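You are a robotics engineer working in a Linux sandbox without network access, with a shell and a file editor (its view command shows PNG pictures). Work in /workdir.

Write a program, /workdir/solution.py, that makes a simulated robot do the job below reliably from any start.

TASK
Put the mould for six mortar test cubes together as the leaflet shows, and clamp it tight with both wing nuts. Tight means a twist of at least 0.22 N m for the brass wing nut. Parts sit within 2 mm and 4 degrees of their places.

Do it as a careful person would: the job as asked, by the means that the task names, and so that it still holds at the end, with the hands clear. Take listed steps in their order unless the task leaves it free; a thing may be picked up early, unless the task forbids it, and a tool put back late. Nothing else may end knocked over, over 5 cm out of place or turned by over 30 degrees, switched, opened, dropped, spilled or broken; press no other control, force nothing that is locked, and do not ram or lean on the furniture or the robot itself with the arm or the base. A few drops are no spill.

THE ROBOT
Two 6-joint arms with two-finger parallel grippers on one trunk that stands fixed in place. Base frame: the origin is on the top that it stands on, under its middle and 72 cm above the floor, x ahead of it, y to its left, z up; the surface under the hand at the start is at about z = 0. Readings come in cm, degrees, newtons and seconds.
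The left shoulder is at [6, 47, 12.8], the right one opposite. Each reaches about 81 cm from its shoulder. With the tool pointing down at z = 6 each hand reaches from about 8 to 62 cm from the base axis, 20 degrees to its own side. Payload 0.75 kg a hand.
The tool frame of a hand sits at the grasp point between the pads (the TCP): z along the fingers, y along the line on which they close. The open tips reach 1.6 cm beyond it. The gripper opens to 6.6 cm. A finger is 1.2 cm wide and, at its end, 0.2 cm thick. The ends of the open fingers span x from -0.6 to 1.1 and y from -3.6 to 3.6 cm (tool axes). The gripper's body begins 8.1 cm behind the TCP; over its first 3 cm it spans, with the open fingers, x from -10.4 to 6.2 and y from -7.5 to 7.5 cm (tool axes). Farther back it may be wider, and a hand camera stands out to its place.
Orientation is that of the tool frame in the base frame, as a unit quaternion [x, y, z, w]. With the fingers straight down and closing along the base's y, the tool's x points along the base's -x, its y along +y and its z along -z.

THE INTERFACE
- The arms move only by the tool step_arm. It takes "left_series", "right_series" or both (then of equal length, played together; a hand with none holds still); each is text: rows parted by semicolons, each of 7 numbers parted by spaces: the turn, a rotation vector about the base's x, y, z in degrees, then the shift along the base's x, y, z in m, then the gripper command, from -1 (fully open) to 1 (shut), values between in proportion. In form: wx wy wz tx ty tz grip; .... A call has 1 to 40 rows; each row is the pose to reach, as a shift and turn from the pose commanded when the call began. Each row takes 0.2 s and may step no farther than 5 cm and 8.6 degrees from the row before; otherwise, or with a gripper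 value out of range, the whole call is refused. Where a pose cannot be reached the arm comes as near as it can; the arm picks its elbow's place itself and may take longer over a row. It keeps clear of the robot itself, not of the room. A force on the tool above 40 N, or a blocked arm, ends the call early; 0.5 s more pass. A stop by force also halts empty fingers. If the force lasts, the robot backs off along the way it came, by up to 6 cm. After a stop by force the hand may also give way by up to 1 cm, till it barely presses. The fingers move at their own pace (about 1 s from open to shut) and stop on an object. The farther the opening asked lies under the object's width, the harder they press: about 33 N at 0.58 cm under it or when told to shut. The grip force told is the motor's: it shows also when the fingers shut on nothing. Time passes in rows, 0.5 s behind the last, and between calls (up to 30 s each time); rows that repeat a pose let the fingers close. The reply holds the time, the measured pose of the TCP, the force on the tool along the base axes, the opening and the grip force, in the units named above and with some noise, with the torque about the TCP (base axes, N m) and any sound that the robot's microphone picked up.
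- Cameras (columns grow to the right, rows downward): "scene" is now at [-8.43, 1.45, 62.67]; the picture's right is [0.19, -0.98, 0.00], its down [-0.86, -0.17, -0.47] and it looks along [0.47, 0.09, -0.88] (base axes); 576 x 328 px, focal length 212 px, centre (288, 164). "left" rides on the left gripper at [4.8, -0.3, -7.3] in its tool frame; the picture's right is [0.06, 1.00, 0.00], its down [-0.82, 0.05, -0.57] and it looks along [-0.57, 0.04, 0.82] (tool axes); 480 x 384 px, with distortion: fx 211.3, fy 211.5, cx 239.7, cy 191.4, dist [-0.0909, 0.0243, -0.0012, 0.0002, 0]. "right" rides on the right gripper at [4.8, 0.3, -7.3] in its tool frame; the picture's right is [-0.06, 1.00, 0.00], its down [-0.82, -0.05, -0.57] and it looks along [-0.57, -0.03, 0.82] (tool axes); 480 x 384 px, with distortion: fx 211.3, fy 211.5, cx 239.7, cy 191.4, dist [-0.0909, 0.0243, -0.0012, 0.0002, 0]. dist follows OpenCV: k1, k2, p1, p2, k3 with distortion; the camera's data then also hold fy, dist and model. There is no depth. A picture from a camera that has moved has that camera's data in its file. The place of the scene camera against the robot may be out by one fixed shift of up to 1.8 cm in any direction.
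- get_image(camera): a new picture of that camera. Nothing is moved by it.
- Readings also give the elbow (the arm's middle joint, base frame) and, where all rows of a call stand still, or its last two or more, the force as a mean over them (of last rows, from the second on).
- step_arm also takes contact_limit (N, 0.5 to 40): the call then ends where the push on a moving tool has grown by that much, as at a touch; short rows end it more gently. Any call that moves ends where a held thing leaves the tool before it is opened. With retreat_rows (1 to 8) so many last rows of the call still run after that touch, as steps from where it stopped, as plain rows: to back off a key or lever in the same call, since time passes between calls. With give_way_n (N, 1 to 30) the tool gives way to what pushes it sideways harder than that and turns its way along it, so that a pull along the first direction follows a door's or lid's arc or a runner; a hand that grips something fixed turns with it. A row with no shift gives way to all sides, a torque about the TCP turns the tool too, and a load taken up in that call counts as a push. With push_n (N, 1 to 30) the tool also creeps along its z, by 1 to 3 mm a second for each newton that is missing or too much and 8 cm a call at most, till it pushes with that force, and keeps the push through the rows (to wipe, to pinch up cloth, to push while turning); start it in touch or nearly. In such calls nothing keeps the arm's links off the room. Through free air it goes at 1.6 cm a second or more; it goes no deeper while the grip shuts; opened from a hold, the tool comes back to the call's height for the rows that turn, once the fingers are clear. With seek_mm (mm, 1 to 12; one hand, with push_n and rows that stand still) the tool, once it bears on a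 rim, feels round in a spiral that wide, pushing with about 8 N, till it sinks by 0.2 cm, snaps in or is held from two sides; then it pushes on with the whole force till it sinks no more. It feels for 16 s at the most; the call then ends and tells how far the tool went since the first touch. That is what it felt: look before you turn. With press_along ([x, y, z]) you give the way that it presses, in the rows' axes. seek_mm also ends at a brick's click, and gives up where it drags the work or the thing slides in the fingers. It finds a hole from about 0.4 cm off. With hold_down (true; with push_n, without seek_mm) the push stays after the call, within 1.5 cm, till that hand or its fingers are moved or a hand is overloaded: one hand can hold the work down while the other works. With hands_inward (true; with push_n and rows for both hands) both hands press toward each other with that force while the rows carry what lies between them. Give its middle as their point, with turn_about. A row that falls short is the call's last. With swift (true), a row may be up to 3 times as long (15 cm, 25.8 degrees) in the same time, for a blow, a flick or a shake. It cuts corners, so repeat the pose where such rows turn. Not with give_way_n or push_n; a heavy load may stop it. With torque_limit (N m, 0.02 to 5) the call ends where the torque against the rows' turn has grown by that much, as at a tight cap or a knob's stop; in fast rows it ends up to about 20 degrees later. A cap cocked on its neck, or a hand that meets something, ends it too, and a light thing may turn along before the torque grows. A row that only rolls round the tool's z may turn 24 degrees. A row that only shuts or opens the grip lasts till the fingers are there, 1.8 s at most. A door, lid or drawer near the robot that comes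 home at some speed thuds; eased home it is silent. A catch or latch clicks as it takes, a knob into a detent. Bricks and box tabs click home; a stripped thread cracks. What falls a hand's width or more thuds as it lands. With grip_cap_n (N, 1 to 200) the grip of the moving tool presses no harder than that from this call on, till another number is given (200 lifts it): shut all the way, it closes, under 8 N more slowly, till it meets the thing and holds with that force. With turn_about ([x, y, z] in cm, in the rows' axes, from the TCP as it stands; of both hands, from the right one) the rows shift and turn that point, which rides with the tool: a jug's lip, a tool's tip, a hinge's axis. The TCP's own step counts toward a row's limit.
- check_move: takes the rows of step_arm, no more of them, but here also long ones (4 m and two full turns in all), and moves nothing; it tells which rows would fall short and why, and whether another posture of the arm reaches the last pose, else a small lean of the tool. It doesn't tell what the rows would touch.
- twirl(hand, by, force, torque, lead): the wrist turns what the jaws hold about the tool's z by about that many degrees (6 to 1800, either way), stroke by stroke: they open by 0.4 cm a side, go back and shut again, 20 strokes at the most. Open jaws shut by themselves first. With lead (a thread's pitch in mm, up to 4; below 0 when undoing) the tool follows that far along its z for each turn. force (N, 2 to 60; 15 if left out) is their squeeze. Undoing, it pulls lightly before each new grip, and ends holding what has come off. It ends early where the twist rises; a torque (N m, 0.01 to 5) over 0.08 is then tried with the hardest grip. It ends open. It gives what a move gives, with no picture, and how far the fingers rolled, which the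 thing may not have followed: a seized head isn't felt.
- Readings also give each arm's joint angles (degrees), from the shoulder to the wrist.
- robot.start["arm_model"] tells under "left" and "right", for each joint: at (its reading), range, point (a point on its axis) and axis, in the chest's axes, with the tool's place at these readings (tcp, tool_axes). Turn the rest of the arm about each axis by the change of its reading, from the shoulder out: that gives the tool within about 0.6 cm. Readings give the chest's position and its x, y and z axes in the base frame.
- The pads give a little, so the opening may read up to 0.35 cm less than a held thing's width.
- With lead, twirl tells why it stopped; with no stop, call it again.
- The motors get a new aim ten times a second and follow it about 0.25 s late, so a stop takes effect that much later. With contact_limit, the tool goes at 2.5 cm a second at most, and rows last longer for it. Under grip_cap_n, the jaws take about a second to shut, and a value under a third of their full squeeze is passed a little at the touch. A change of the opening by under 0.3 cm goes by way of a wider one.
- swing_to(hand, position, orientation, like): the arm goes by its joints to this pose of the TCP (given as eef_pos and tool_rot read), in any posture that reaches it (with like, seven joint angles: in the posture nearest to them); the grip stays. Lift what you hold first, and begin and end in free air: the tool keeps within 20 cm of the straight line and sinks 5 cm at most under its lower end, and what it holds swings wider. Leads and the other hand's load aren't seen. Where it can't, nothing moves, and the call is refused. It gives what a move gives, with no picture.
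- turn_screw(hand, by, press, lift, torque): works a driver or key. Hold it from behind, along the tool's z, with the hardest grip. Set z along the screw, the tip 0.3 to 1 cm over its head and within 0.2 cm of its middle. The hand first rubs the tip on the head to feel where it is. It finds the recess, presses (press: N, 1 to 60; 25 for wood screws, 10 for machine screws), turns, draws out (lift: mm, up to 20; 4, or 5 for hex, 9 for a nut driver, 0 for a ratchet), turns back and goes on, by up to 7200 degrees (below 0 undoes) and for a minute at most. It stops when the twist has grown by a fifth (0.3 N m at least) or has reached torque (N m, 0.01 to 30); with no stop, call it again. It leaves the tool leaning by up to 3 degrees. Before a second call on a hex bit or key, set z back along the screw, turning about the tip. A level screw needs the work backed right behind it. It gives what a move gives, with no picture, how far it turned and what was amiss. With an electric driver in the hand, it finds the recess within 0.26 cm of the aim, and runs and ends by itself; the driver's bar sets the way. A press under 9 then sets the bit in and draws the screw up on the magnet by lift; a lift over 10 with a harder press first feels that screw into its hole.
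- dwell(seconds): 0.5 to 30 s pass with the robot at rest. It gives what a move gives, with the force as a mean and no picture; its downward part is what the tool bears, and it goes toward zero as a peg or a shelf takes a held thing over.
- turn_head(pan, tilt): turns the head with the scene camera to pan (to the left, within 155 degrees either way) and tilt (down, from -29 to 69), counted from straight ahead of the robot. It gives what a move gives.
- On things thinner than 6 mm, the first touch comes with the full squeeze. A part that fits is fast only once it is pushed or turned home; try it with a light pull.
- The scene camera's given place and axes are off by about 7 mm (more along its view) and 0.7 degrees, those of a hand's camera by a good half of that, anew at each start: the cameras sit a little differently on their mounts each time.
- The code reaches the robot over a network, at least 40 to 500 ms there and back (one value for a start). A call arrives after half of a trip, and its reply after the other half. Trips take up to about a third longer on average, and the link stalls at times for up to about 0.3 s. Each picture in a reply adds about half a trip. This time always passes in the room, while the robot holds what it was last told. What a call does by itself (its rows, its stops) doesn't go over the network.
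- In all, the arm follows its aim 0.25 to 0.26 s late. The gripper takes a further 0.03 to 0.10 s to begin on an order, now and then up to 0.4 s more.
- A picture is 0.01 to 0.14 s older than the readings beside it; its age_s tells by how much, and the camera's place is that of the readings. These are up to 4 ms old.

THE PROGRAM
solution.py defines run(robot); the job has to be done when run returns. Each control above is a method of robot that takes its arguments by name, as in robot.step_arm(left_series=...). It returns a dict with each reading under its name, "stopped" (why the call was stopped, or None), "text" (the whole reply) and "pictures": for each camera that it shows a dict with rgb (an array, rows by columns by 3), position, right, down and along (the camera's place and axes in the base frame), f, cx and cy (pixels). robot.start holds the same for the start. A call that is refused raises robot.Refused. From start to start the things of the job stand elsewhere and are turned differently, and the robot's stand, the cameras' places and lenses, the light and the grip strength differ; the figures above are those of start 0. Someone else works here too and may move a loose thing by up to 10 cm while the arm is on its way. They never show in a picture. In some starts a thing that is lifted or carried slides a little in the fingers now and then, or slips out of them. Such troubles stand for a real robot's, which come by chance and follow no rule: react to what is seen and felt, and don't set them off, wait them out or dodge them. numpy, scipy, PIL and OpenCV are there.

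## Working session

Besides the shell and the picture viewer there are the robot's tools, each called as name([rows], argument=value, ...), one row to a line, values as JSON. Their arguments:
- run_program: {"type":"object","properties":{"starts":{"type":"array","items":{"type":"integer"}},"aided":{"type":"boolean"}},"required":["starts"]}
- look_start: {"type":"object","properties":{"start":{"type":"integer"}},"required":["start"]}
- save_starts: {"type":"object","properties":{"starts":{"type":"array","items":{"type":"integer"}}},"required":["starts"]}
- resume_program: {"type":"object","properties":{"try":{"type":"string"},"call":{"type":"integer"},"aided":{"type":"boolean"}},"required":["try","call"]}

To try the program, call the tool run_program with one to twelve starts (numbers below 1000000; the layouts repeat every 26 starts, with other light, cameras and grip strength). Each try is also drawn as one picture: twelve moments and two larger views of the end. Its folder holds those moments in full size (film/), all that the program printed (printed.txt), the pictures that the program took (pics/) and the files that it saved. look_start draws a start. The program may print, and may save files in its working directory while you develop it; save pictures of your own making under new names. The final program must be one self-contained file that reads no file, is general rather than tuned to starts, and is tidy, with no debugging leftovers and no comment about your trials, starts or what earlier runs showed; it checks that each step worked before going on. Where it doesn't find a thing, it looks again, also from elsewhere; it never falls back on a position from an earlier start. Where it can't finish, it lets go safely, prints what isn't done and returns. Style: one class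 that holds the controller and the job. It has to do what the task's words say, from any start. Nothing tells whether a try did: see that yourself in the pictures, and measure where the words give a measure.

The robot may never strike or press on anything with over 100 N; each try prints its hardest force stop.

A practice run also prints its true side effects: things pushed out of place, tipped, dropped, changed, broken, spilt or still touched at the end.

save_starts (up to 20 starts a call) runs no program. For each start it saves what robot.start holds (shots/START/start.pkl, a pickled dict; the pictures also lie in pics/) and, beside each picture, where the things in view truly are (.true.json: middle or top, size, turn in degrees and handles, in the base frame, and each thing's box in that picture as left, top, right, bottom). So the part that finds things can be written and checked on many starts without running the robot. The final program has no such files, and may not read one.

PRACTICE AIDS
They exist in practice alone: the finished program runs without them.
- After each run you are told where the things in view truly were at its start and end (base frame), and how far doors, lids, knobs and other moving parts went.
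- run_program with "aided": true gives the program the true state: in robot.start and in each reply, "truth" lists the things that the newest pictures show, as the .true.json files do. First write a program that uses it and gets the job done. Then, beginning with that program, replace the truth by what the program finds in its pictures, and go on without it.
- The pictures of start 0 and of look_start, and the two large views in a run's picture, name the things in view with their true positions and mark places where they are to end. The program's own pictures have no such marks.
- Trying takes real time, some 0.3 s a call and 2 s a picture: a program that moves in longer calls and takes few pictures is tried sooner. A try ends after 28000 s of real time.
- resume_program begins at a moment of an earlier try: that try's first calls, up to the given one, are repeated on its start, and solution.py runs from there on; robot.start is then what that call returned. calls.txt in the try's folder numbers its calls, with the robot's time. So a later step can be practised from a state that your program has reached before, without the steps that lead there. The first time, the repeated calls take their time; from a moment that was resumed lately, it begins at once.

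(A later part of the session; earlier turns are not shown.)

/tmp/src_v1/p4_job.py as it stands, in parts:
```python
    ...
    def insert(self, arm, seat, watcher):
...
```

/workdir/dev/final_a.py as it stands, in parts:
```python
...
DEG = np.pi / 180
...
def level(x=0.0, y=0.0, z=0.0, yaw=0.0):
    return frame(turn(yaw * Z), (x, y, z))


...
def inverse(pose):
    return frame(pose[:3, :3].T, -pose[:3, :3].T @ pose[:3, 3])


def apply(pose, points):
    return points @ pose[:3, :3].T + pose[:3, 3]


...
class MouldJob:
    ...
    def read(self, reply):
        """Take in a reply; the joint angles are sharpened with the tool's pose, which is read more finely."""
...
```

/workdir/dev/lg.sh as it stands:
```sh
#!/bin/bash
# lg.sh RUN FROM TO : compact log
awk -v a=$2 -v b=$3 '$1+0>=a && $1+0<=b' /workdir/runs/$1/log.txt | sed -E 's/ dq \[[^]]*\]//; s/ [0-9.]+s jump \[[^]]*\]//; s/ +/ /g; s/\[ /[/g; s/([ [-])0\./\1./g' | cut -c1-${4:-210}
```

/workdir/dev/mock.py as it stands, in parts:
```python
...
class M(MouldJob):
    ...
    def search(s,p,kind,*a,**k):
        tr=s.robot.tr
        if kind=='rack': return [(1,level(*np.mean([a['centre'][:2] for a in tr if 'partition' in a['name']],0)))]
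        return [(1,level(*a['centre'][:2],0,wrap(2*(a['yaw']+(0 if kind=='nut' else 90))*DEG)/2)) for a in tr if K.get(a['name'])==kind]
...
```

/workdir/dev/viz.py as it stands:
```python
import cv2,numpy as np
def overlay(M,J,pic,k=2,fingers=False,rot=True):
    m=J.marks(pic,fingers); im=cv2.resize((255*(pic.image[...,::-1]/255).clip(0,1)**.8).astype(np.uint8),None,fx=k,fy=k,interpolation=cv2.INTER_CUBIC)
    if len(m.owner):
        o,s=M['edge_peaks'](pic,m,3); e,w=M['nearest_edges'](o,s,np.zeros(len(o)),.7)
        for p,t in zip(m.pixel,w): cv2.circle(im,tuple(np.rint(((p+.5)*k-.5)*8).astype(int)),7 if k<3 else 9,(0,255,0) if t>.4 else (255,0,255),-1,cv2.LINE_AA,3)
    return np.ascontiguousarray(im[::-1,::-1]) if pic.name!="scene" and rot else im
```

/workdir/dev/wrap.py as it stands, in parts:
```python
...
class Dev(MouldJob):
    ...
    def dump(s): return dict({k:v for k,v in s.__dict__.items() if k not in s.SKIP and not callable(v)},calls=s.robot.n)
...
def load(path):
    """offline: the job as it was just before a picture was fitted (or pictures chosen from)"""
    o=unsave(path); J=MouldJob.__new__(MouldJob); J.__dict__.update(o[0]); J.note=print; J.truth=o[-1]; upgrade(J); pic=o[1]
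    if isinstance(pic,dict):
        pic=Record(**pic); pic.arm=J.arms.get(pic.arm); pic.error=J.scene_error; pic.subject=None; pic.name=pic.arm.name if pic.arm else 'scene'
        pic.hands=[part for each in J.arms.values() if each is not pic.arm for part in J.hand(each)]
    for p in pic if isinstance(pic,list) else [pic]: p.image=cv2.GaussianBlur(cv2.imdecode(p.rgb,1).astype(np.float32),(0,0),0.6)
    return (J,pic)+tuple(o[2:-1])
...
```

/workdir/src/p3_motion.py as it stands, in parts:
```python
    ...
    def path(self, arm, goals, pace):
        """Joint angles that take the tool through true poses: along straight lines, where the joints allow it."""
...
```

View /workdir/pics/b.png

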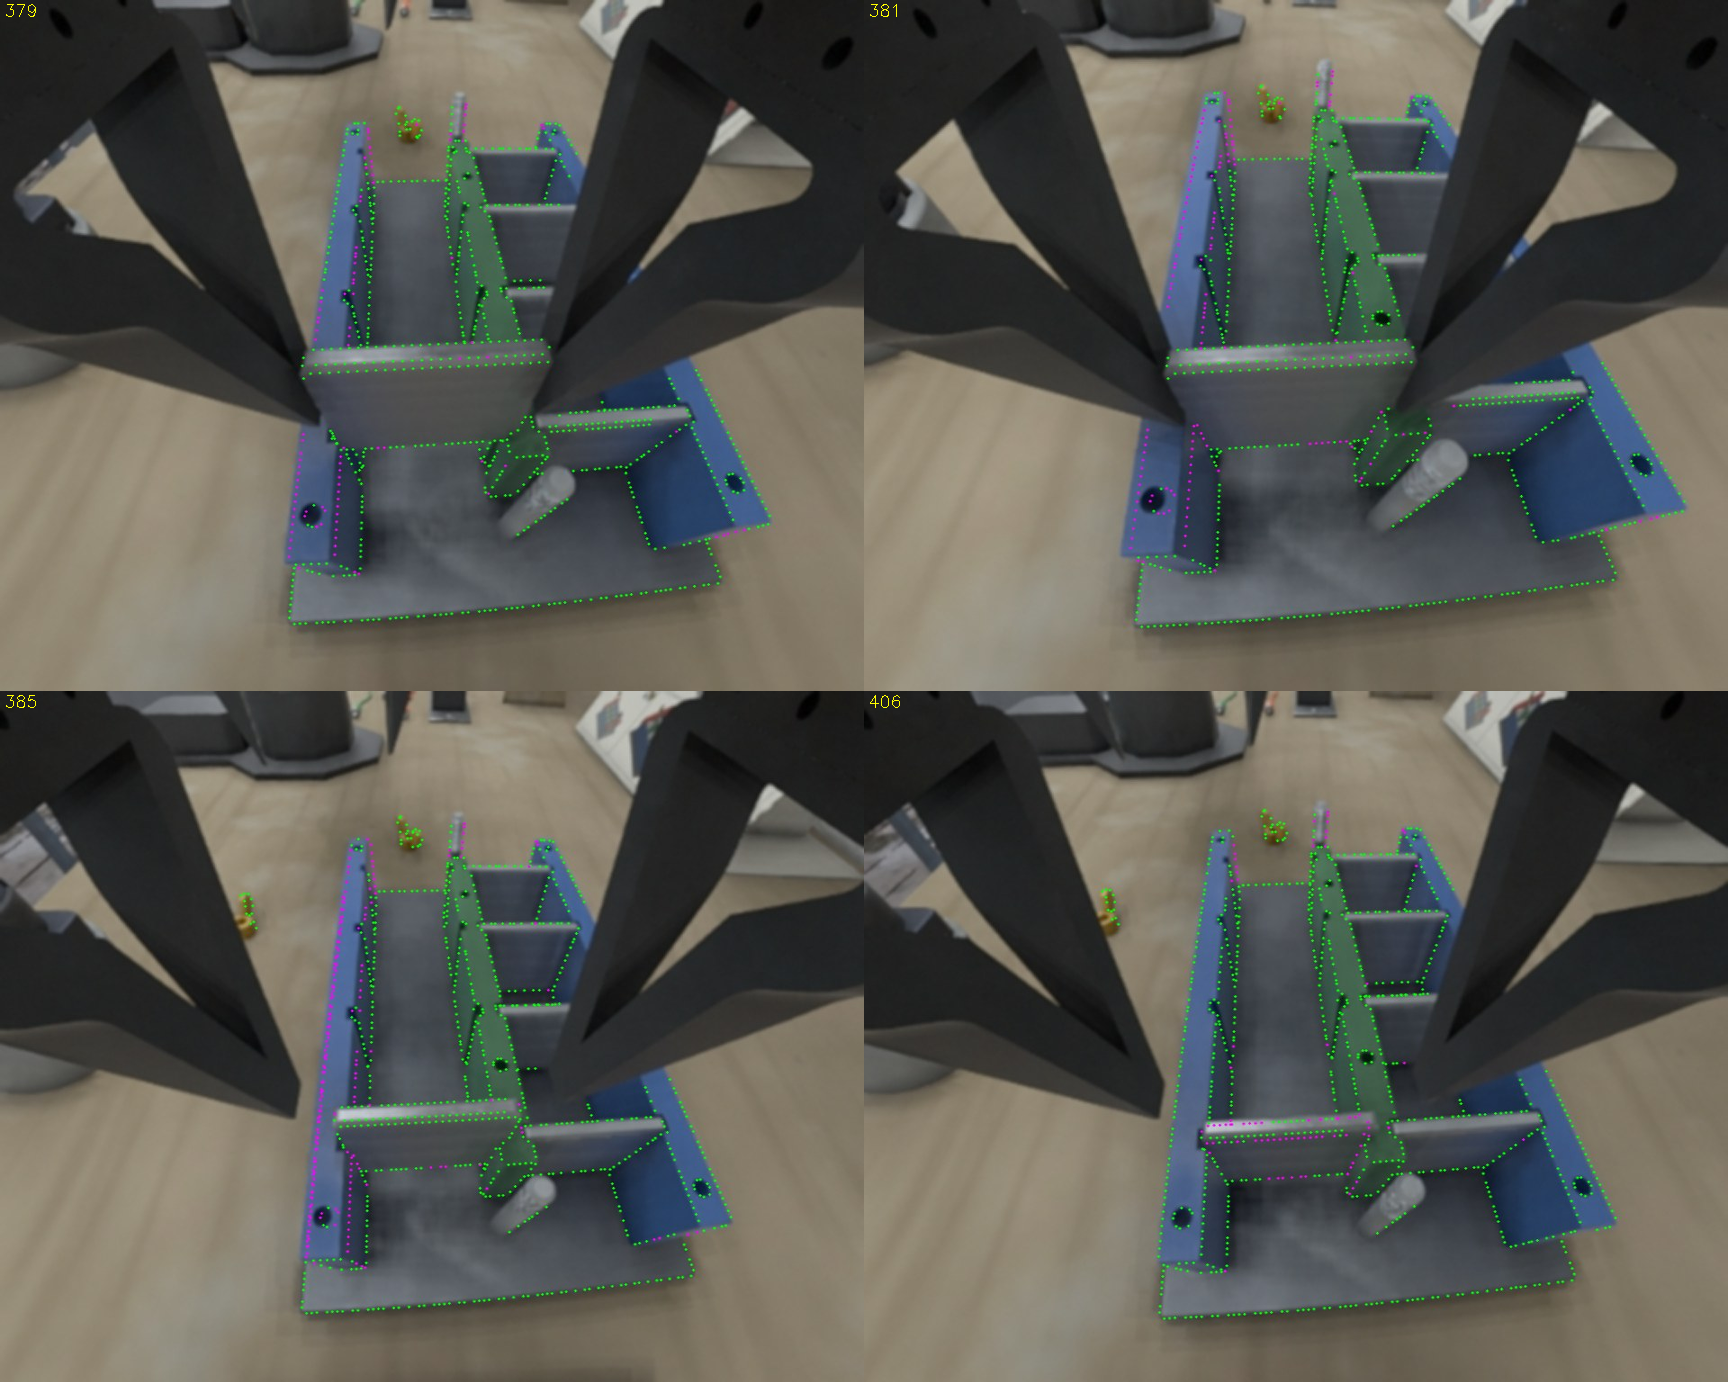

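```bash
cd /workdir; dev/lg.sh 028_start38 374 406 200 | grep ' mv' | cut -c1-200; ls runs/028_start38 runs/031_start1007; tail -5 runs/028_start38/log.txt | cut -c1-250; cat dev/seatstat.py
```

```text
375 t824 mv r 6 at [22.19 -9.22 11.47] err [.00 -.03 -.14 -.15 .21 -.14] F [.30 1.60 4.50] 
376 t826 mv r 2 at [22.23 -9.12 11.23] err [.04 .08 -.03 -.10 -.02 .05] F [1.90 2.30 4.60] 
377 t827 mv r 2 at [22.18 -9.18 11.02] err [-.00 .02 .01 -.05 .07 -.09] F [5.60 16.70 .10] 
378 t830 mv r 10 P at [22.22 -9.06 9.94] err [.03 .14 .24 .37 -.33 .13] F [1.80 4.40 5.30] 
380 t834 mv r 12 P at [22.26 -9.07 8.16] err [.07 .06 .17 .47 -.23 .12] F [1.50 3.80 7.10] 
383 t839 mv r 8 at [22.16 -9.11 11.58] err [-.02 .01 .11 .12 -.21 .38] F [.40 -1.50 -8.90] 
386 t857 mv r 2 at [22.23 -9.08 12.49] err [-.01 -.09 -.13 -.15 -.04 -.10] F [-7.70 -14.80 -4.40] 
388 t863 mv r 18 P at [22.29 -8.97 8.77] err [.04 .03 1.66 1.14 -.36 -.08] F [-1.70 -4.90 27.30] 
389 t865 mv r 6 at [22.27 -9.00 10.72] err [.03 -.01 .10 .40 -.25 .00] F [.00 -1.50 -8.10] 
393 t884 mv r 6 at [22.30 -9.01 12.69] err [.04 -.02 .06 -.04 -.13 -.14] F [.10 -1.60 -8.20] 
395 t890 mv r 19 P at [22.22 -8.95 8.61] err [-.05 .04 1.50 .73 -.24 -.16] F [-3.10 -6.20 26.50] 
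396 t892 mv r 7 at [22.27 -8.93 10.67] err [.01 .07 .05 .18 .01 -.14] F [.10 .80 -7.80] 
400 t913 mv r 6 at [22.34 -9.06 12.65] err [.08 -.06 .02 -.22 .07 -.15] F [-.40 -1.60 -9.10] 
402 t919 mv r 19 P at [22.25 -8.95 8.48] err [-.02 .04 1.36 .63 -.26 .06] F [.30 -.70 28.20] 
403 t922 mv r 7 at [22.29 -8.91 10.72] err [.02 .08 .09 .00 .10 -.12] F [-1.70 -1.60 -7.50] 
runs/028_start38:
built.py
calls.txt
checks.txt
film.png
log.txt
ov
partitions.pkl
printed.txt
ready.pkl
solution.py
walls.pkl
yokes.pkl

runs/031_start1007:
calls.txt
film
film.png
pics
printed.txt
solution.py
1135 t2678  see s 0.3s jump [0.00 0.00 0.00 0.00 0.00 0.00] pl0:7/43 mi10:12/50 ou11:10/60 ou12:16/40 yo13:32/13 yo14:12/28 r-held [ 0.05 -0.01 -0.02 -2.00 -0.41 -0.65] 
1137 t2681  mv r 23  at [ 23.43 -13.84   8.47] err [ 11.87 -14.00   3.45 -10.54   8.82  26.45] dq [-22.35 -10.03   9.55   2.36  17.10 -48.78] F [-0.10 -0.80 -4.70] stopped in row 5 (right hand): the force on the tool passed its limit at 44 N (the rea
1139 t2683  mv r 8  at [ 23.43 -13.84   8.45] err [-0.02  2.01 -5.02  0.05  0.20 -0.09] dq [ 1.33  6.23  1.22  0.56 -7.47  0.74] F [3.60 7.50 0.80] stopped in row 5 (right hand): the force on the tool passed its limit at 58 N (the readings are from a
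1141 t2685  mv r 23  at [ 23.41 -13.86   8.43] err [ 11.85 -14.02   3.42 -10.82   9.26  26.53] dq [-22.39  -9.73   9.24   2.46  17.61 -48.91] F [3.30 6.80 0.60] stopped in row 4 (right hand): the force on the tool passed its limit at 45 N (the readin
1143 t2688  mv r 8  at [ 23.40 -13.85   8.43] err [-0.02  2.02 -5.01  0.08  0.16 -0.12] dq [ 1.35  6.21  1.19  0.56 -7.47  0.77] F [2.70 7.00 1.70] stopped in row 5 (right hand): the force on the tool passed its limit at 56 N (the readings are from a
import sys,glob,re,numpy as np,collections
np.set_printoptions(precision=2,suppress=True,linewidth=200)
S=collections.defaultdict(list); B=collections.defaultdict(collections.Counter)
for f in sorted(glob.glob(f'/workdir/runs/{sys.argv[1]}*/log.txt')):
    b=0
    for l in open(f):
        if 'BLOCKED' in l: b+=1
        m=re.match(r'(\d+) t\d+ seated\? ([a-z ]+) \[(.*)\]',l)
        if m:
            v=np.array(m[3].split(),float); S[m[2]].append(v); B[m[2]][b]+=1
            if abs(v[2])>.12 or b>2: print(f.split('/')[3],m[1],m[2],v,'blocked',b)
            b=0
for k,v in S.items():
    v=np.array(v); v=v[v[:,2]<.3]; print(k,len(v),'sd',v.std(0),'max',abs(v).max(0),dict(B[k]))
```

```bash
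cd /workdir; cat > /tmp/a.py <<'E'
import sys; sys.path.insert(0,'/workdir/dev')
from wrap import *
for n in (379,381,385,392,399,406,408,420,422,430,440,470,500):
    for suf in ('','c'):
        f=f'runs/028_start38/ov/{n:04d}{suf}.pkl'
        if os.path.exists(f):
            J=load(f)[0]
            t=J.truth
            print(n, None if t is None else [(x.get('name'),x.get('middle'),x.get('turn')) for x in t if 'part' in x.get('name','')][:8])
E
python3 /tmp/a.py | cut -c1-600
```

```text
379 [('mould partition', None, None), ('mould partition', None, None), ('mould partition', None, None), ('mould partition', None, None), ('mould partition', None, None), ('mould partition', None, None), ('mould partition', None, None), ('mould partition', None, None)]
381 [('mould partition', None, None), ('mould partition', None, None), ('mould partition', None, None), ('mould partition', None, None), ('mould partition', None, None), ('mould partition', None, None), ('mould partition', None, None), ('mould partition', None, None)]
385 [('mould partition', None, None), ('mould partition', None, None), ('mould partition', None, None), ('mould partition', None, None), ('mould partition', None, None), ('mould partition', None, None), ('mould partition', None, None), ('mould partition', None, None)]
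392 [('mould partition', None, None), ('mould partition', None, None), ('mould partition', None, None), ('mould partition', None, None), ('mould partition', None, None), ('mould partition', None, None), ('mould partition', None, None), ('mould partition', None, None)]
399 [('mould partition', None, None), ('mould partition', None, None), ('mould partition', None, None), ('mould partition', None, None), ('mould partition', None, None), ('mould partition', None, None), ('mould partition', None, None), ('mould partition', None, None)]
406 [('mould partition', None, None), ('mould partition', None, None), ('mould partition', None, None), ('mould partition', None, None), ('mould partition', None, None), ('mould partition', None, None), ('mould partition', None, None), ('mould partition', None, None)]
408 [('mould partition', None, None), ('mould partition', None, None), ('mould partition', None, None), ('mould partition', None, None), ('mould partition', None, None), ('mould partition', None, None), ('mould partition', None, None), ('mould partition', None, None)]
470 [('mould partition', None, None), ('mould partition', None, None), ('mould partition', None, None), ('mould partition', None, None), ('mould partition', None, None), ('mould partition', None, None), ('mould partition', None, None), ('mould partition', None, None)]
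```

```bash
cd /workdir; cat > /tmp/a.py <<'E'
import sys; sys.path.insert(0,'/workdir/dev')
from wrap import *
first=1
for f in sorted(glob.glob('runs/028_start38/ov/*.pkl')):
    n=int(os.path.basename(f)[:4])
    if not (n in (373,379,381,385,392,399,406,408,470) or n>470 and n%60<2): continue
    J=load(f)[0]; t=J.truth
    if first: print(t[0],[x['name'] for x in t]); first=0
    key=[k for k in t[0] if 'middle' in k or 'pos' in k or 'centre' in k][0]
    tk=[k for k in t[0] if 'turn' in k or 'yaw' in k][0]
    b=[x for x in t if 'base' in x['name']]
    if not b: continue
    b=b[0]; T=inverse(level(*b[key][:2],0,(b[tk]+90)*DEG))
    print(n,[(x['name'][6:10],apply(T,np.array(x[key])).round(2).tolist(),round((x[tk]-b[tk]+45)%90-45,1)) for x in t if ('part' in x['name'] or 'wall' in x['name']) and -8<apply(T,np.array(x[key]))[0]<1 and -12<apply(T,np.array(x[key]))[1]<1])
E
python3 /tmp/a.py | cut -c1-700
```

```text
{'name': 'mould base', 'centre': [25.2, -0.4, 4.1], 'size': [27.0, 16.4, 8.1], 'yaw': -86.0, 'tilt': 0, 'foot_top_z': [0.0, 8.1]} ['mould base', 'outer mould wall', 'outer mould wall', 'middle mould wall', 'mould partition', 'mould partition', 'mould partition', 'mould partition', 'mould partition', 'mould partition', 'mould partition', 'mould partition', 'mould yoke', 'mould yoke', 'brass wing nut', 'brass wing nut']
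373 [('moul', [-6.21, 0.03, 3.5], 0.0), (' mou', [-0.01, -0.1, 3.5], 0.0), ('part', [-3.21, -8.7, 10.1], 0.0)]
379 [('moul', [-6.31, 0.04, 3.5], 0.0), (' mou', [-0.01, -0.1, 3.5], 0.0), ('part', [-3.1, -8.5, 7.8], 0.0)]
381 [('moul', [-6.31, 0.04, 3.5], 0.0), (' mou', [-0.01, -0.1, 3.5], 0.0), ('part', [-3.1, -8.5, 6.0], -1.0)]
385 [('moul', [-6.31, 0.04, 3.5], 0.0), (' mou', [-0.01, -0.1, 3.5], 0.0), ('part', [-3.1, -8.5, 6.0], 0.0)]
392 [('moul', [-6.31, 0.04, 3.5], 0.0), (' mou', [-0.01, -0.1, 3.5], 0.0), ('part', [-3.0, -8.51, 4.6], 0.0)]
399 [('moul', [-6.31, 0.04, 3.5], 0.0), (' mou', [-0.01, -0.1, 3.5], 0.0), ('part', [-2.99, -8.41, 4.5], 0.0)]
406 [('moul', [-6.31, 0.04, 3.5], 0.0), (' mou', [-0.01, -0.1, 3.5], 0.0), ('part', [-2.99, -8.41, 4.4], 0.0)]
408 [('moul', [-6.31, 0.04, 3.5], 0.0), (' mou', [-0.01, -0.1, 3.5], 0.0), ('part', [-2.99, -8.41, 4.4], 0.0)]
470 [('moul', [-6.32, -0.06, 3.5], 0.0), (' mou', [-0.01, -0.1, 3.5], 0.0), ('part', [-3.11, -2.89, 3.5], 0.0), ('part', [-3.0, -8.51, 4.3], 1.0)]
480 [('moul', [-6.32, -0.06, 3.5], 0.0), (' mou', [-0.01, -0.1, 3.5], 0.0), ('part', [-3.11, -2.89, 3.5], 0.0), ('part', [-3.0, -8.51, 4.3], 2.0)]
600 [('moul', [-6.32, -0.06, 3.5], 0.0), (' mou', [-0.01, -0.1, 3.5], 0.0), ('part', [-3.11, -2.89, 3.5], 0.0), ('part', [-3.0, -8.51, 4.2], 2.0)]
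661 [('moul', [-6.32, -0.06, 3.5], 0.0), (' mou', [-0.01, -0.1, 3.5], 0.0), ('part', [-3.11, -2.89, 3.5], 0.0), ('part', [-3.0, -8.51, 4.2], 2.0)]
721 [('moul', [-6.32, -0.06, 3.5], 0.0), (' mou', [-0.01, -0.1, 3.5], 0.0), ('part', [-3.11, -2.89, 3.5], 0.0), ('part', [-3.0, -8.51, 4.0], 2.0)]
780 [('moul', [-6.32, -0.06, 3.5], 0.0), (' mou', [0.0, 0.0, 3.5], 0.0), ('part', [-3.11, -2.89, 3.5], 0.0), ('part', [-3.0, -8.51, 3.9], 2.0)]
841 [('moul', [-6.23, -0.06, 3.5], 0.0), (' mou', [0.1, -0.01, 3.5], 0.0), ('part', [-2.96, -2.85, 3.5], -1.0), ('part', [-2.95, -8.48, 3.8], 2.0)]
1080 [('moul', [-6.21, -0.07, 3.5], 0.0), (' mou', [0.01, 0.1, 3.5], 1.0), ('part', [-2.95, -2.75, 3.5], 1.0), ('part', [-2.85, -8.46, 3.5], 2.0)]
```

```bash
cd /workdir; cat > /tmp/a.py <<'E'
import sys,glob,re,numpy as np
rows=[]
for f in sorted(glob.glob('/workdir/runs/0[23]*/log.txt')):
    L=open(f).read().split('\n'); last=None
    for i,l in enumerate(L):
        m=re.search(r'([lr])-held',l)
        if 'seated? partition' in l:
            n=int(l.split()[0])
            rows.append((f.split('/')[3],n,[x for x in L[i-4:i] if x.startswith(f'{n} ') and 'choose' in x][0]))
print(len(rows)); 
import pickle; pickle.dump(rows,open('/tmp/seats.pkl','wb'))
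s=[float(r[2].split()[-2]) for r in rows if not r[2].endswith(']')]
print(len(s),np.percentile(s,[0,1,5,10,25,50,90]))
print(sorted((float(r[2].split()[-2]),r[0],r[1]) for r in rows if not r[2].endswith(']'))[:12])
E
python3 /tmp/a.py; dev/lg.sh 030_start222 362 384 200 | cut -c1-220
```

```text
241
54 [0.25   0.462  0.6565 0.713  0.7425 0.775  0.847 ]
[(0.25, '030_start222', 374), (0.65, '030_start232', 196), (0.65, '030_start232', 567), (0.66, '030_start232', 631), (0.68, '030_start218', 488), (0.71, '030_start225', 618), (0.72, '030_start222', 244), (0.72, '030_start222', 607), (0.73, '030_start218', 617), (0.73, '030_start222', 523), (0.73, '030_start225', 707), (0.74, '030_start211', 636)]
362 t764 see r pa3:77/107 pa4:86/115 mi10:76/105 ou11:87/192 ou12:84/131 r-held [-.05 -.01 -.04 -.15 .64 -.29] 
363 t764 see l pl0:87/80 pa4:85/28 mi10:76/79 ou11:68/64 ou12:85/76 yo14:80/20 nu15:86/58 r-held [-.05 -.01 -.05 -.13 .63 -.29] 
364 t768 mv r 2 at [33.42 3.39 11.48] err [.03 .15 -.04 .25 .11 -.01] F [-7.40 -11.90 -1.30] 
365 t770 mv r 6 at [33.36 3.25 11.03] err [-.03 .01 -.15 -.30 -.14 .16] F [13.20 22.20 2.00] 
366 t771 mv r 2 at [33.33 3.24 10.95] err [-.06 -.00 .02 -.30 -.14 .17] F [12.70 22.50 2.80] 
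366 t771 offset [-.04 -.02 5.43 -.29 -.15 .16]
367 t774 mv r 10 P at [33.39 3.32 9.62] err [.00 .08 -.01 .54 .20 -.12] F [4.20 6.90 5.90] 
368 t774 see r pl0:44/17 pa3:67/137 pa4:76/111 mi10:74/121 ou11:88/196 ou12:74/143 r-held [-.05 -.01 -.05 -.30 .63 -.46] 
368 t774 lowered 4.10 [-.07 .01 4.08 .28 .89 .38]
369 t778 mv r 11 P at [33.43 3.30 8.16] err [.04 .01 .13 .38 .10 -.35] F [4.30 5.30 6.40] 
370 t778 see r pl0:60/35 pa3:63/142 pa4:83/101 mi10:73/127 ou11:87/177 ou12:75/160 r-held [-.03 -.01 -.07 -.17 .41 -.44] 
370 t778 lowered 2.50 [-.08 -.06 2.63 .58 .26 -.18]
372 t783 mv r 8 at [33.45 3.33 11.67] err [.01 .03 .13 .03 .04 -.03] F [4.50 7.60 -4.80] 
374 t783 choose partition [-13] .25 .00
374 t783 chose .8s pl0:80/112 pa3:65/111 pa4:25/67 mi10:72/231 ou11:81/241 ou12:66/257 yo13:77/12 yo14:83/19 nu15:86/57
374 t783 choose partition [-13 -17 -10 -7 -2 27 41 46 44 -1 -16 -23 -22 -23 -16] .79 .00
374 t783 chose 12.3s pl0:81/112 pa3:65/103 pa4:79/134 mi10:75/220 ou11:81/241 ou12:74/248 yo13:72/12 yo14:84/19 nu15:86/57
374 t783 seated? partition [-.04 -.05 2.56 -.22 .05 -.30]
375 t799 mv r 2 at [33.41 3.29 12.74] err [.01 -.04 .08 .21 .25 .06] F [-12.00 -20.30 -5.10] 
377 t805 mv r 18 P at [33.44 3.43 9.47] err [.04 .09 2.29 1.68 -.67 .29] F [4.70 6.30 18.30] 
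378 t807 mv r 6 at [33.32 3.31 9.85] err [-.07 -.03 -.81 -.64 .36 -.05] F [-7.70 -13.40 -5.20] 
381 t808 choose partition [33] .77 .00
381 t808 chose .8s pl0:83/107 pa3:77/121 pa4:77/104 mi10:74/230 ou11:83/246 ou12:84/272 yo14:78/16 nu15:86/57
381 t808 seated? partition [-.02 -.01 .03 .25 .05 -.16]
381 t808 plan partition right 26.13 5.50 .00 right 27.07 5.50 .00 True [33.63 8.88 1.03]
382 t814 mv r 16 at [24.68 -19.34 11.50] err [.02 -.06 .50 .67 -.71 -.18] F [.10 -1.00 7.40] 
383 t814 see r pl0:84/110 pa2:74/23 pa5:85/90 pa8:87/112 pa9:87/91 mi10:87/87 ou11:86/53 ou12:82/56 nu16:85/14 
384 t818 mv r 7 at [24.83 -19.32 8.28] err [.17 -.03 .28 .30 -.61 -.30] F [-.10 .20 7.50] 
```

```bash
cd /workdir; cp -r src dev/src_v7; cat dev/ed.py; cat dev/mock.py; cat dev/cover.py
```

```text
def sub(f,*pairs):
    p='/workdir/src/'+f; import glob; p=glob.glob(p+'*')[0]; s=open(p).read()
    for a,b in zip(pairs[::2],pairs[1::2]):
        assert s.count(a)==1,(s.count(a),a); s=s.replace(a,b)
    open(p,'w').write(s)
def method(f,name,new):
    """replace a whole method or function (up to the next def / section) by new text"""
    import glob,re; p=glob.glob('/workdir/src/'+f+'*')[0]; s=open(p).read()
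    m=re.search(r'^( *)(@staticmethod\n *)?def '+name+r'\(',s,re.M); ind=m.group(1)
    n=re.compile(r'^ {0,%d}(@|def |# ---|class |[A-Z_]+.* = )'%len(ind),re.M).search(s,m.end())
    open(p,'w').write(s[:m.start()]+(new.strip('\n')+('\n\n' if ind else '\n\n\n') if new else '')+(s[n.start():] if n else ''))
"""offline: ideal kinematics, no pictures; catches plain bugs and reach problems"""
import sys,json; sys.path.insert(0,'/workdir/dev')
from wrap import *
K={'mould base':'plate','outer mould wall':'outer wall','middle mould wall':'middle wall','mould yoke':'yoke','brass wing nut':'nut'}
class Bot:
    Refused=ValueError
    def __init__(s,n): s.start=pickle.load(open(f'/workdir/shots/{n}/start.pkl','rb')); s.r=dict(s.start); s.n=0; s.pics=0; s.t=0; s.tr=json.load(open(f'/workdir/shots/{n}/pics/000_scene.true.json'))['things']; s.warn=set()
    def swing_to(s,**kw): return dict(s.r)
    turn_head=swing_to
    def check_move(s,**kw):
        (k,text),=kw.items(); arm=s.J.arms[k[:-7]]; rows=np.array([r.split() for r in text.split(';')],float); assert len(rows)<=40; r=rows[-1]; T0=forward(arm,arm.aim)[0]; s.checks=getattr(s,'checks',0)+1
        T=frame(turn(r[:3]*DEG)@T0[:3,:3],T0[:3,3]+100*r[3:6]); o=1.65*(1-r[6])
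        v=[-0.9, 0.63+o-2, -0.27, 6.31, 3.11, -8.35, -10.63, 0.12, 4.16+o-2, -1.85, 15.13, 12.82, 9.52, 11.87, -0.77, 10.93, 10.22, 15.44, 8.61]
        p=apply(T,np.array([(v[0],v[1],1),(v[0],-v[1],1),(v[2],v[3],-8.5),(v[2],-v[3],-8.5),(v[4],0,-8),(v[5],0,v[6]),(v[7],v[8],-4),(v[7],-v[8],-4)]))-arm.shoulder*(1,1,0)
        def bx(cx,hx,hy,h,r):
            q=np.stack([abs(p[...,0]-cx)-hx+r,abs(p[...,1])-hy+r],-1); d=np.linalg.norm(q.clip(0),axis=-1)+q.max(-1).clip(None,0)-r
            return np.maximum(d,p[...,2]-h)
        return {'text':'' if np.minimum(bx(*v[9:14]),bx(*v[14:19])).min()>0 else 'fall short'}
    def step_arm(s,**kw):
        J=s.J; s.n+=1
        for name,arm in J.arms.items():
            if name+'_series' not in kw: continue
            if not hasattr(arm,'q'): arm.q=arm.joints.copy()
            rows=np.array([r.split() for r in kw[name+'_series'].split(';')],float); assert len(rows)<=40; T0=last=forward(arm,arm.q)[0]; s.t+=.2*len(rows)+.9
            for r in rows:
                T=frame(turn(r[:3]*DEG)@T0[:3,:3],T0[:3,3]+100*r[3:6]); g=gap(T,last); last=T
                assert np.linalg.norm(g[:3])<5 and (np.linalg.norm(g[3:])<8.6*DEG or np.linalg.norm(np.cross(g[3:],T[:3,2]))<.01),g
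                arm.q=backward(arm,T,arm.q); w=sys._getframe(2); st=[]
                while w: st.append(w.f_code.co_name); w=w.f_back
                st='/'.join(x for x in st[::-1] if x not in('play','move','<module>','job','run'))
                if J.excess(arm,T)>.8: s.warn.add(f'reach {name} {st}')
                if (arm.q<arm.limits[:,0]+.04).any() or (arm.q>arm.limits[:,1]-.04).any(): s.warn.add(f'limit {name} {np.flatnonzero((arm.q<arm.limits[:,0]+.04)|(arm.q>arm.limits[:,1]-.04))} {st}')
                if abs(arm.q[4])<.2: s.warn.add(f'singular {name} {st}')
            T=forward(arm,arm.q)[0]; op=3.3*(1-rows[-1,6])
            if rows[-1,6]==1 and getattr(J,'want',None): op=J.want-.15
            s.r.update({name+'_eef_pos':T[:3,3],name+'_tool_rot':Rotation.from_matrix(T[:3,:3]).as_quat(),name+'_joint angles':np.insert(arm.q/DEG,2,0),name+'_opening':op})
        return dict(s.r)
class M(MouldJob):
    def note(s,*a):
        if a[0]=='plan': s.plans.append(a[2][0]+'%.0f'%a[3]+('*' if a[5] else '')+('/'+a[6][0] if a[6]!=a[2] else '')+('%+.0f'%a[7] if abs(a[7]-a[3])>1 else '')+('*' if a[9] and a[6]!=a[2] else '')+('' if a[10] else '>%.0f,%.0f'%tuple(a[11][:2])))
    def checkpoint(s,l): pass
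    def snap(s,arm=None): s.robot.pics+=1; s.robot.t+=1; return Record(arm=arm) if arm else s.pic0
    def new_arm(s,*a):
        SAG[:]=0; return super().new_arm(*a)
    def fit(s,*a,**k): s.seen=Record(support=np.ones(40),shown=np.full(40,100))
    def faces_away(s,w,p): return False
    def grasp(s,hold,back): s.want=hold.grip.width; return super().grasp(hold,back)
    def lose(s,t): raise RuntimeError('lost '+t.kind+sys._getframe(1).f_code.co_name)
    def search(s,p,kind,*a,**k):
        tr=s.robot.tr
        if kind=='rack': return [(1,level(*np.mean([a['centre'][:2] for a in tr if 'partition' in a['name']],0)))]
        return [(1,level(*a['centre'][:2],0,wrap(2*(a['yaw']+(0 if kind=='nut' else 90))*DEG)/2)) for a in tr if K.get(a['name'])==kind]
def make(n):
    DEAD_BAND[:]=1e-5
    b=Bot(n); J=M(b); b.J=J; J.plans=[]; b.get_image=lambda camera:b.start; J.pic0=MouldJob.snap(J); J.pic0.image[:]=np.median(J.pic0.image[200:215,200:380].reshape(-1,3),0); J.pic0.table=chroma(J.pic0.image[0,0])
    return b,J
if __name__=='__main__':
    for n in eval(sys.argv[1]):
        b,J=make(n); t0=time.process_time()
        try: exec(sys.argv[2])
        except RuntimeError as e: b.warn.add('ERR '+str(e))
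        print(n,'c%d'%b.n,'k%d'%getattr(b,'checks',0),'t%.0f'%b.t,'cpu%.0f'%(time.process_time()-t0),' '.join(J.plans),*sorted(b.warn),sep=' | ')
"""offline: a part is moved by up to 10 cm; is there a route?"""
import sys; sys.path.insert(0,'/workdir/dev')
from mock import *
from multiprocessing import Pool
SEATS={'middle wall':both_ways(0,0,PLATE_TOP),'outer wall':[level(-WALL_X,0,PLATE_TOP),level(WALL_X,0,PLATE_TOP,np.pi)],'partition':[level(x,y,PLATE_TOP) for x in(3.1,-3.1) for y in GROOVES],
 'yoke':both_ways(0,-STUD_Y,YOKE_FOOT)+both_ways(0,STUD_Y,YOKE_FOOT),'nut':both_ways(0,-STUD_Y,NUT_FOOT)+both_ways(0,STUD_Y,NUT_FOOT)}
def one(a):
    kind,k=a; r=np.random.default_rng(k); b,J=make(k%26)
    for arm in J.arms.values(): J.take_aim(arm)
    J.survey(); [J.park(x) for x in J.arms.values()]
    J.screw_down=lambda hold,seat: J.let_go(hold.arm,J.plate,seat,SEATED)
    for q in SEATS:
        if q==kind: break
        for t,s in zip(J.all_of(q),SEATS[q][::2 if q=='yoke' else 1]): J.put(t,J.plate,s,SEATED); t.waits=False
    t=J.all_of(kind)[r.integers(len(J.all_of(kind)))]
    for _ in range(200):
        d,a=r.uniform(4,10),r.uniform(0,6.3); pose=level(d*np.cos(a),d*np.sin(a))@J.pose(t); c=cloud_of([(t.shape,pose)])
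        if room([(t.shape,pose)],J.standing(but=t))>1 and min(np.hypot(*(c-x.shoulder)[:,:2].T).min() for x in J.arms.values())>12 and np.hypot(*c[:,:2].T).min()>6.5 and c[:,0].min()>-3 and c[:,0].max()<58 and abs(c[:,1]).max()<60: break
    else: return
    J.put(t,None,pose,ON_TABLE); t0=time.process_time()
    try: J.fill(kind,SEATS[kind])
    except RuntimeError as e: b.warn.add('ERR '+str(e))
    b.warn={w for w in b.warn if 'overviews' not in w}
    if b.warn or 'v' in sys.argv[3:] and any('~' in p for p in J.plans): print(kind[:4],k,pose[:2,3].round(1),'%.0f'%(heading(pose)/DEG),'d%.1f'%min(np.hypot(*(pose[:3,3]-x.shoulder)[:2]) for x in J.arms.values()),'r%.1f'%room([(t.shape,pose)],J.standing(but=t)),'k%d cpu%.0f'%(getattr(b,'checks',0),time.process_time()-t0),' '.join(J.plans),*[w.replace('_bootstrap/_launch/','').split('one/')[-1] if 'ERR' in w else w.split(' /')[0][:18]+w[-30:] for w in sorted(b.warn)][:2],flush=True)
    return any('ERR' in w for w in b.warn)
if __name__=='__main__':
    for kind in sys.argv[1].split(','):
        R=[x for x in Pool(2).map(one,[(kind,k) for k in eval(sys.argv[2])],1) if x is not None]; print('==',kind,sum(R),'fail of',len(R))
```

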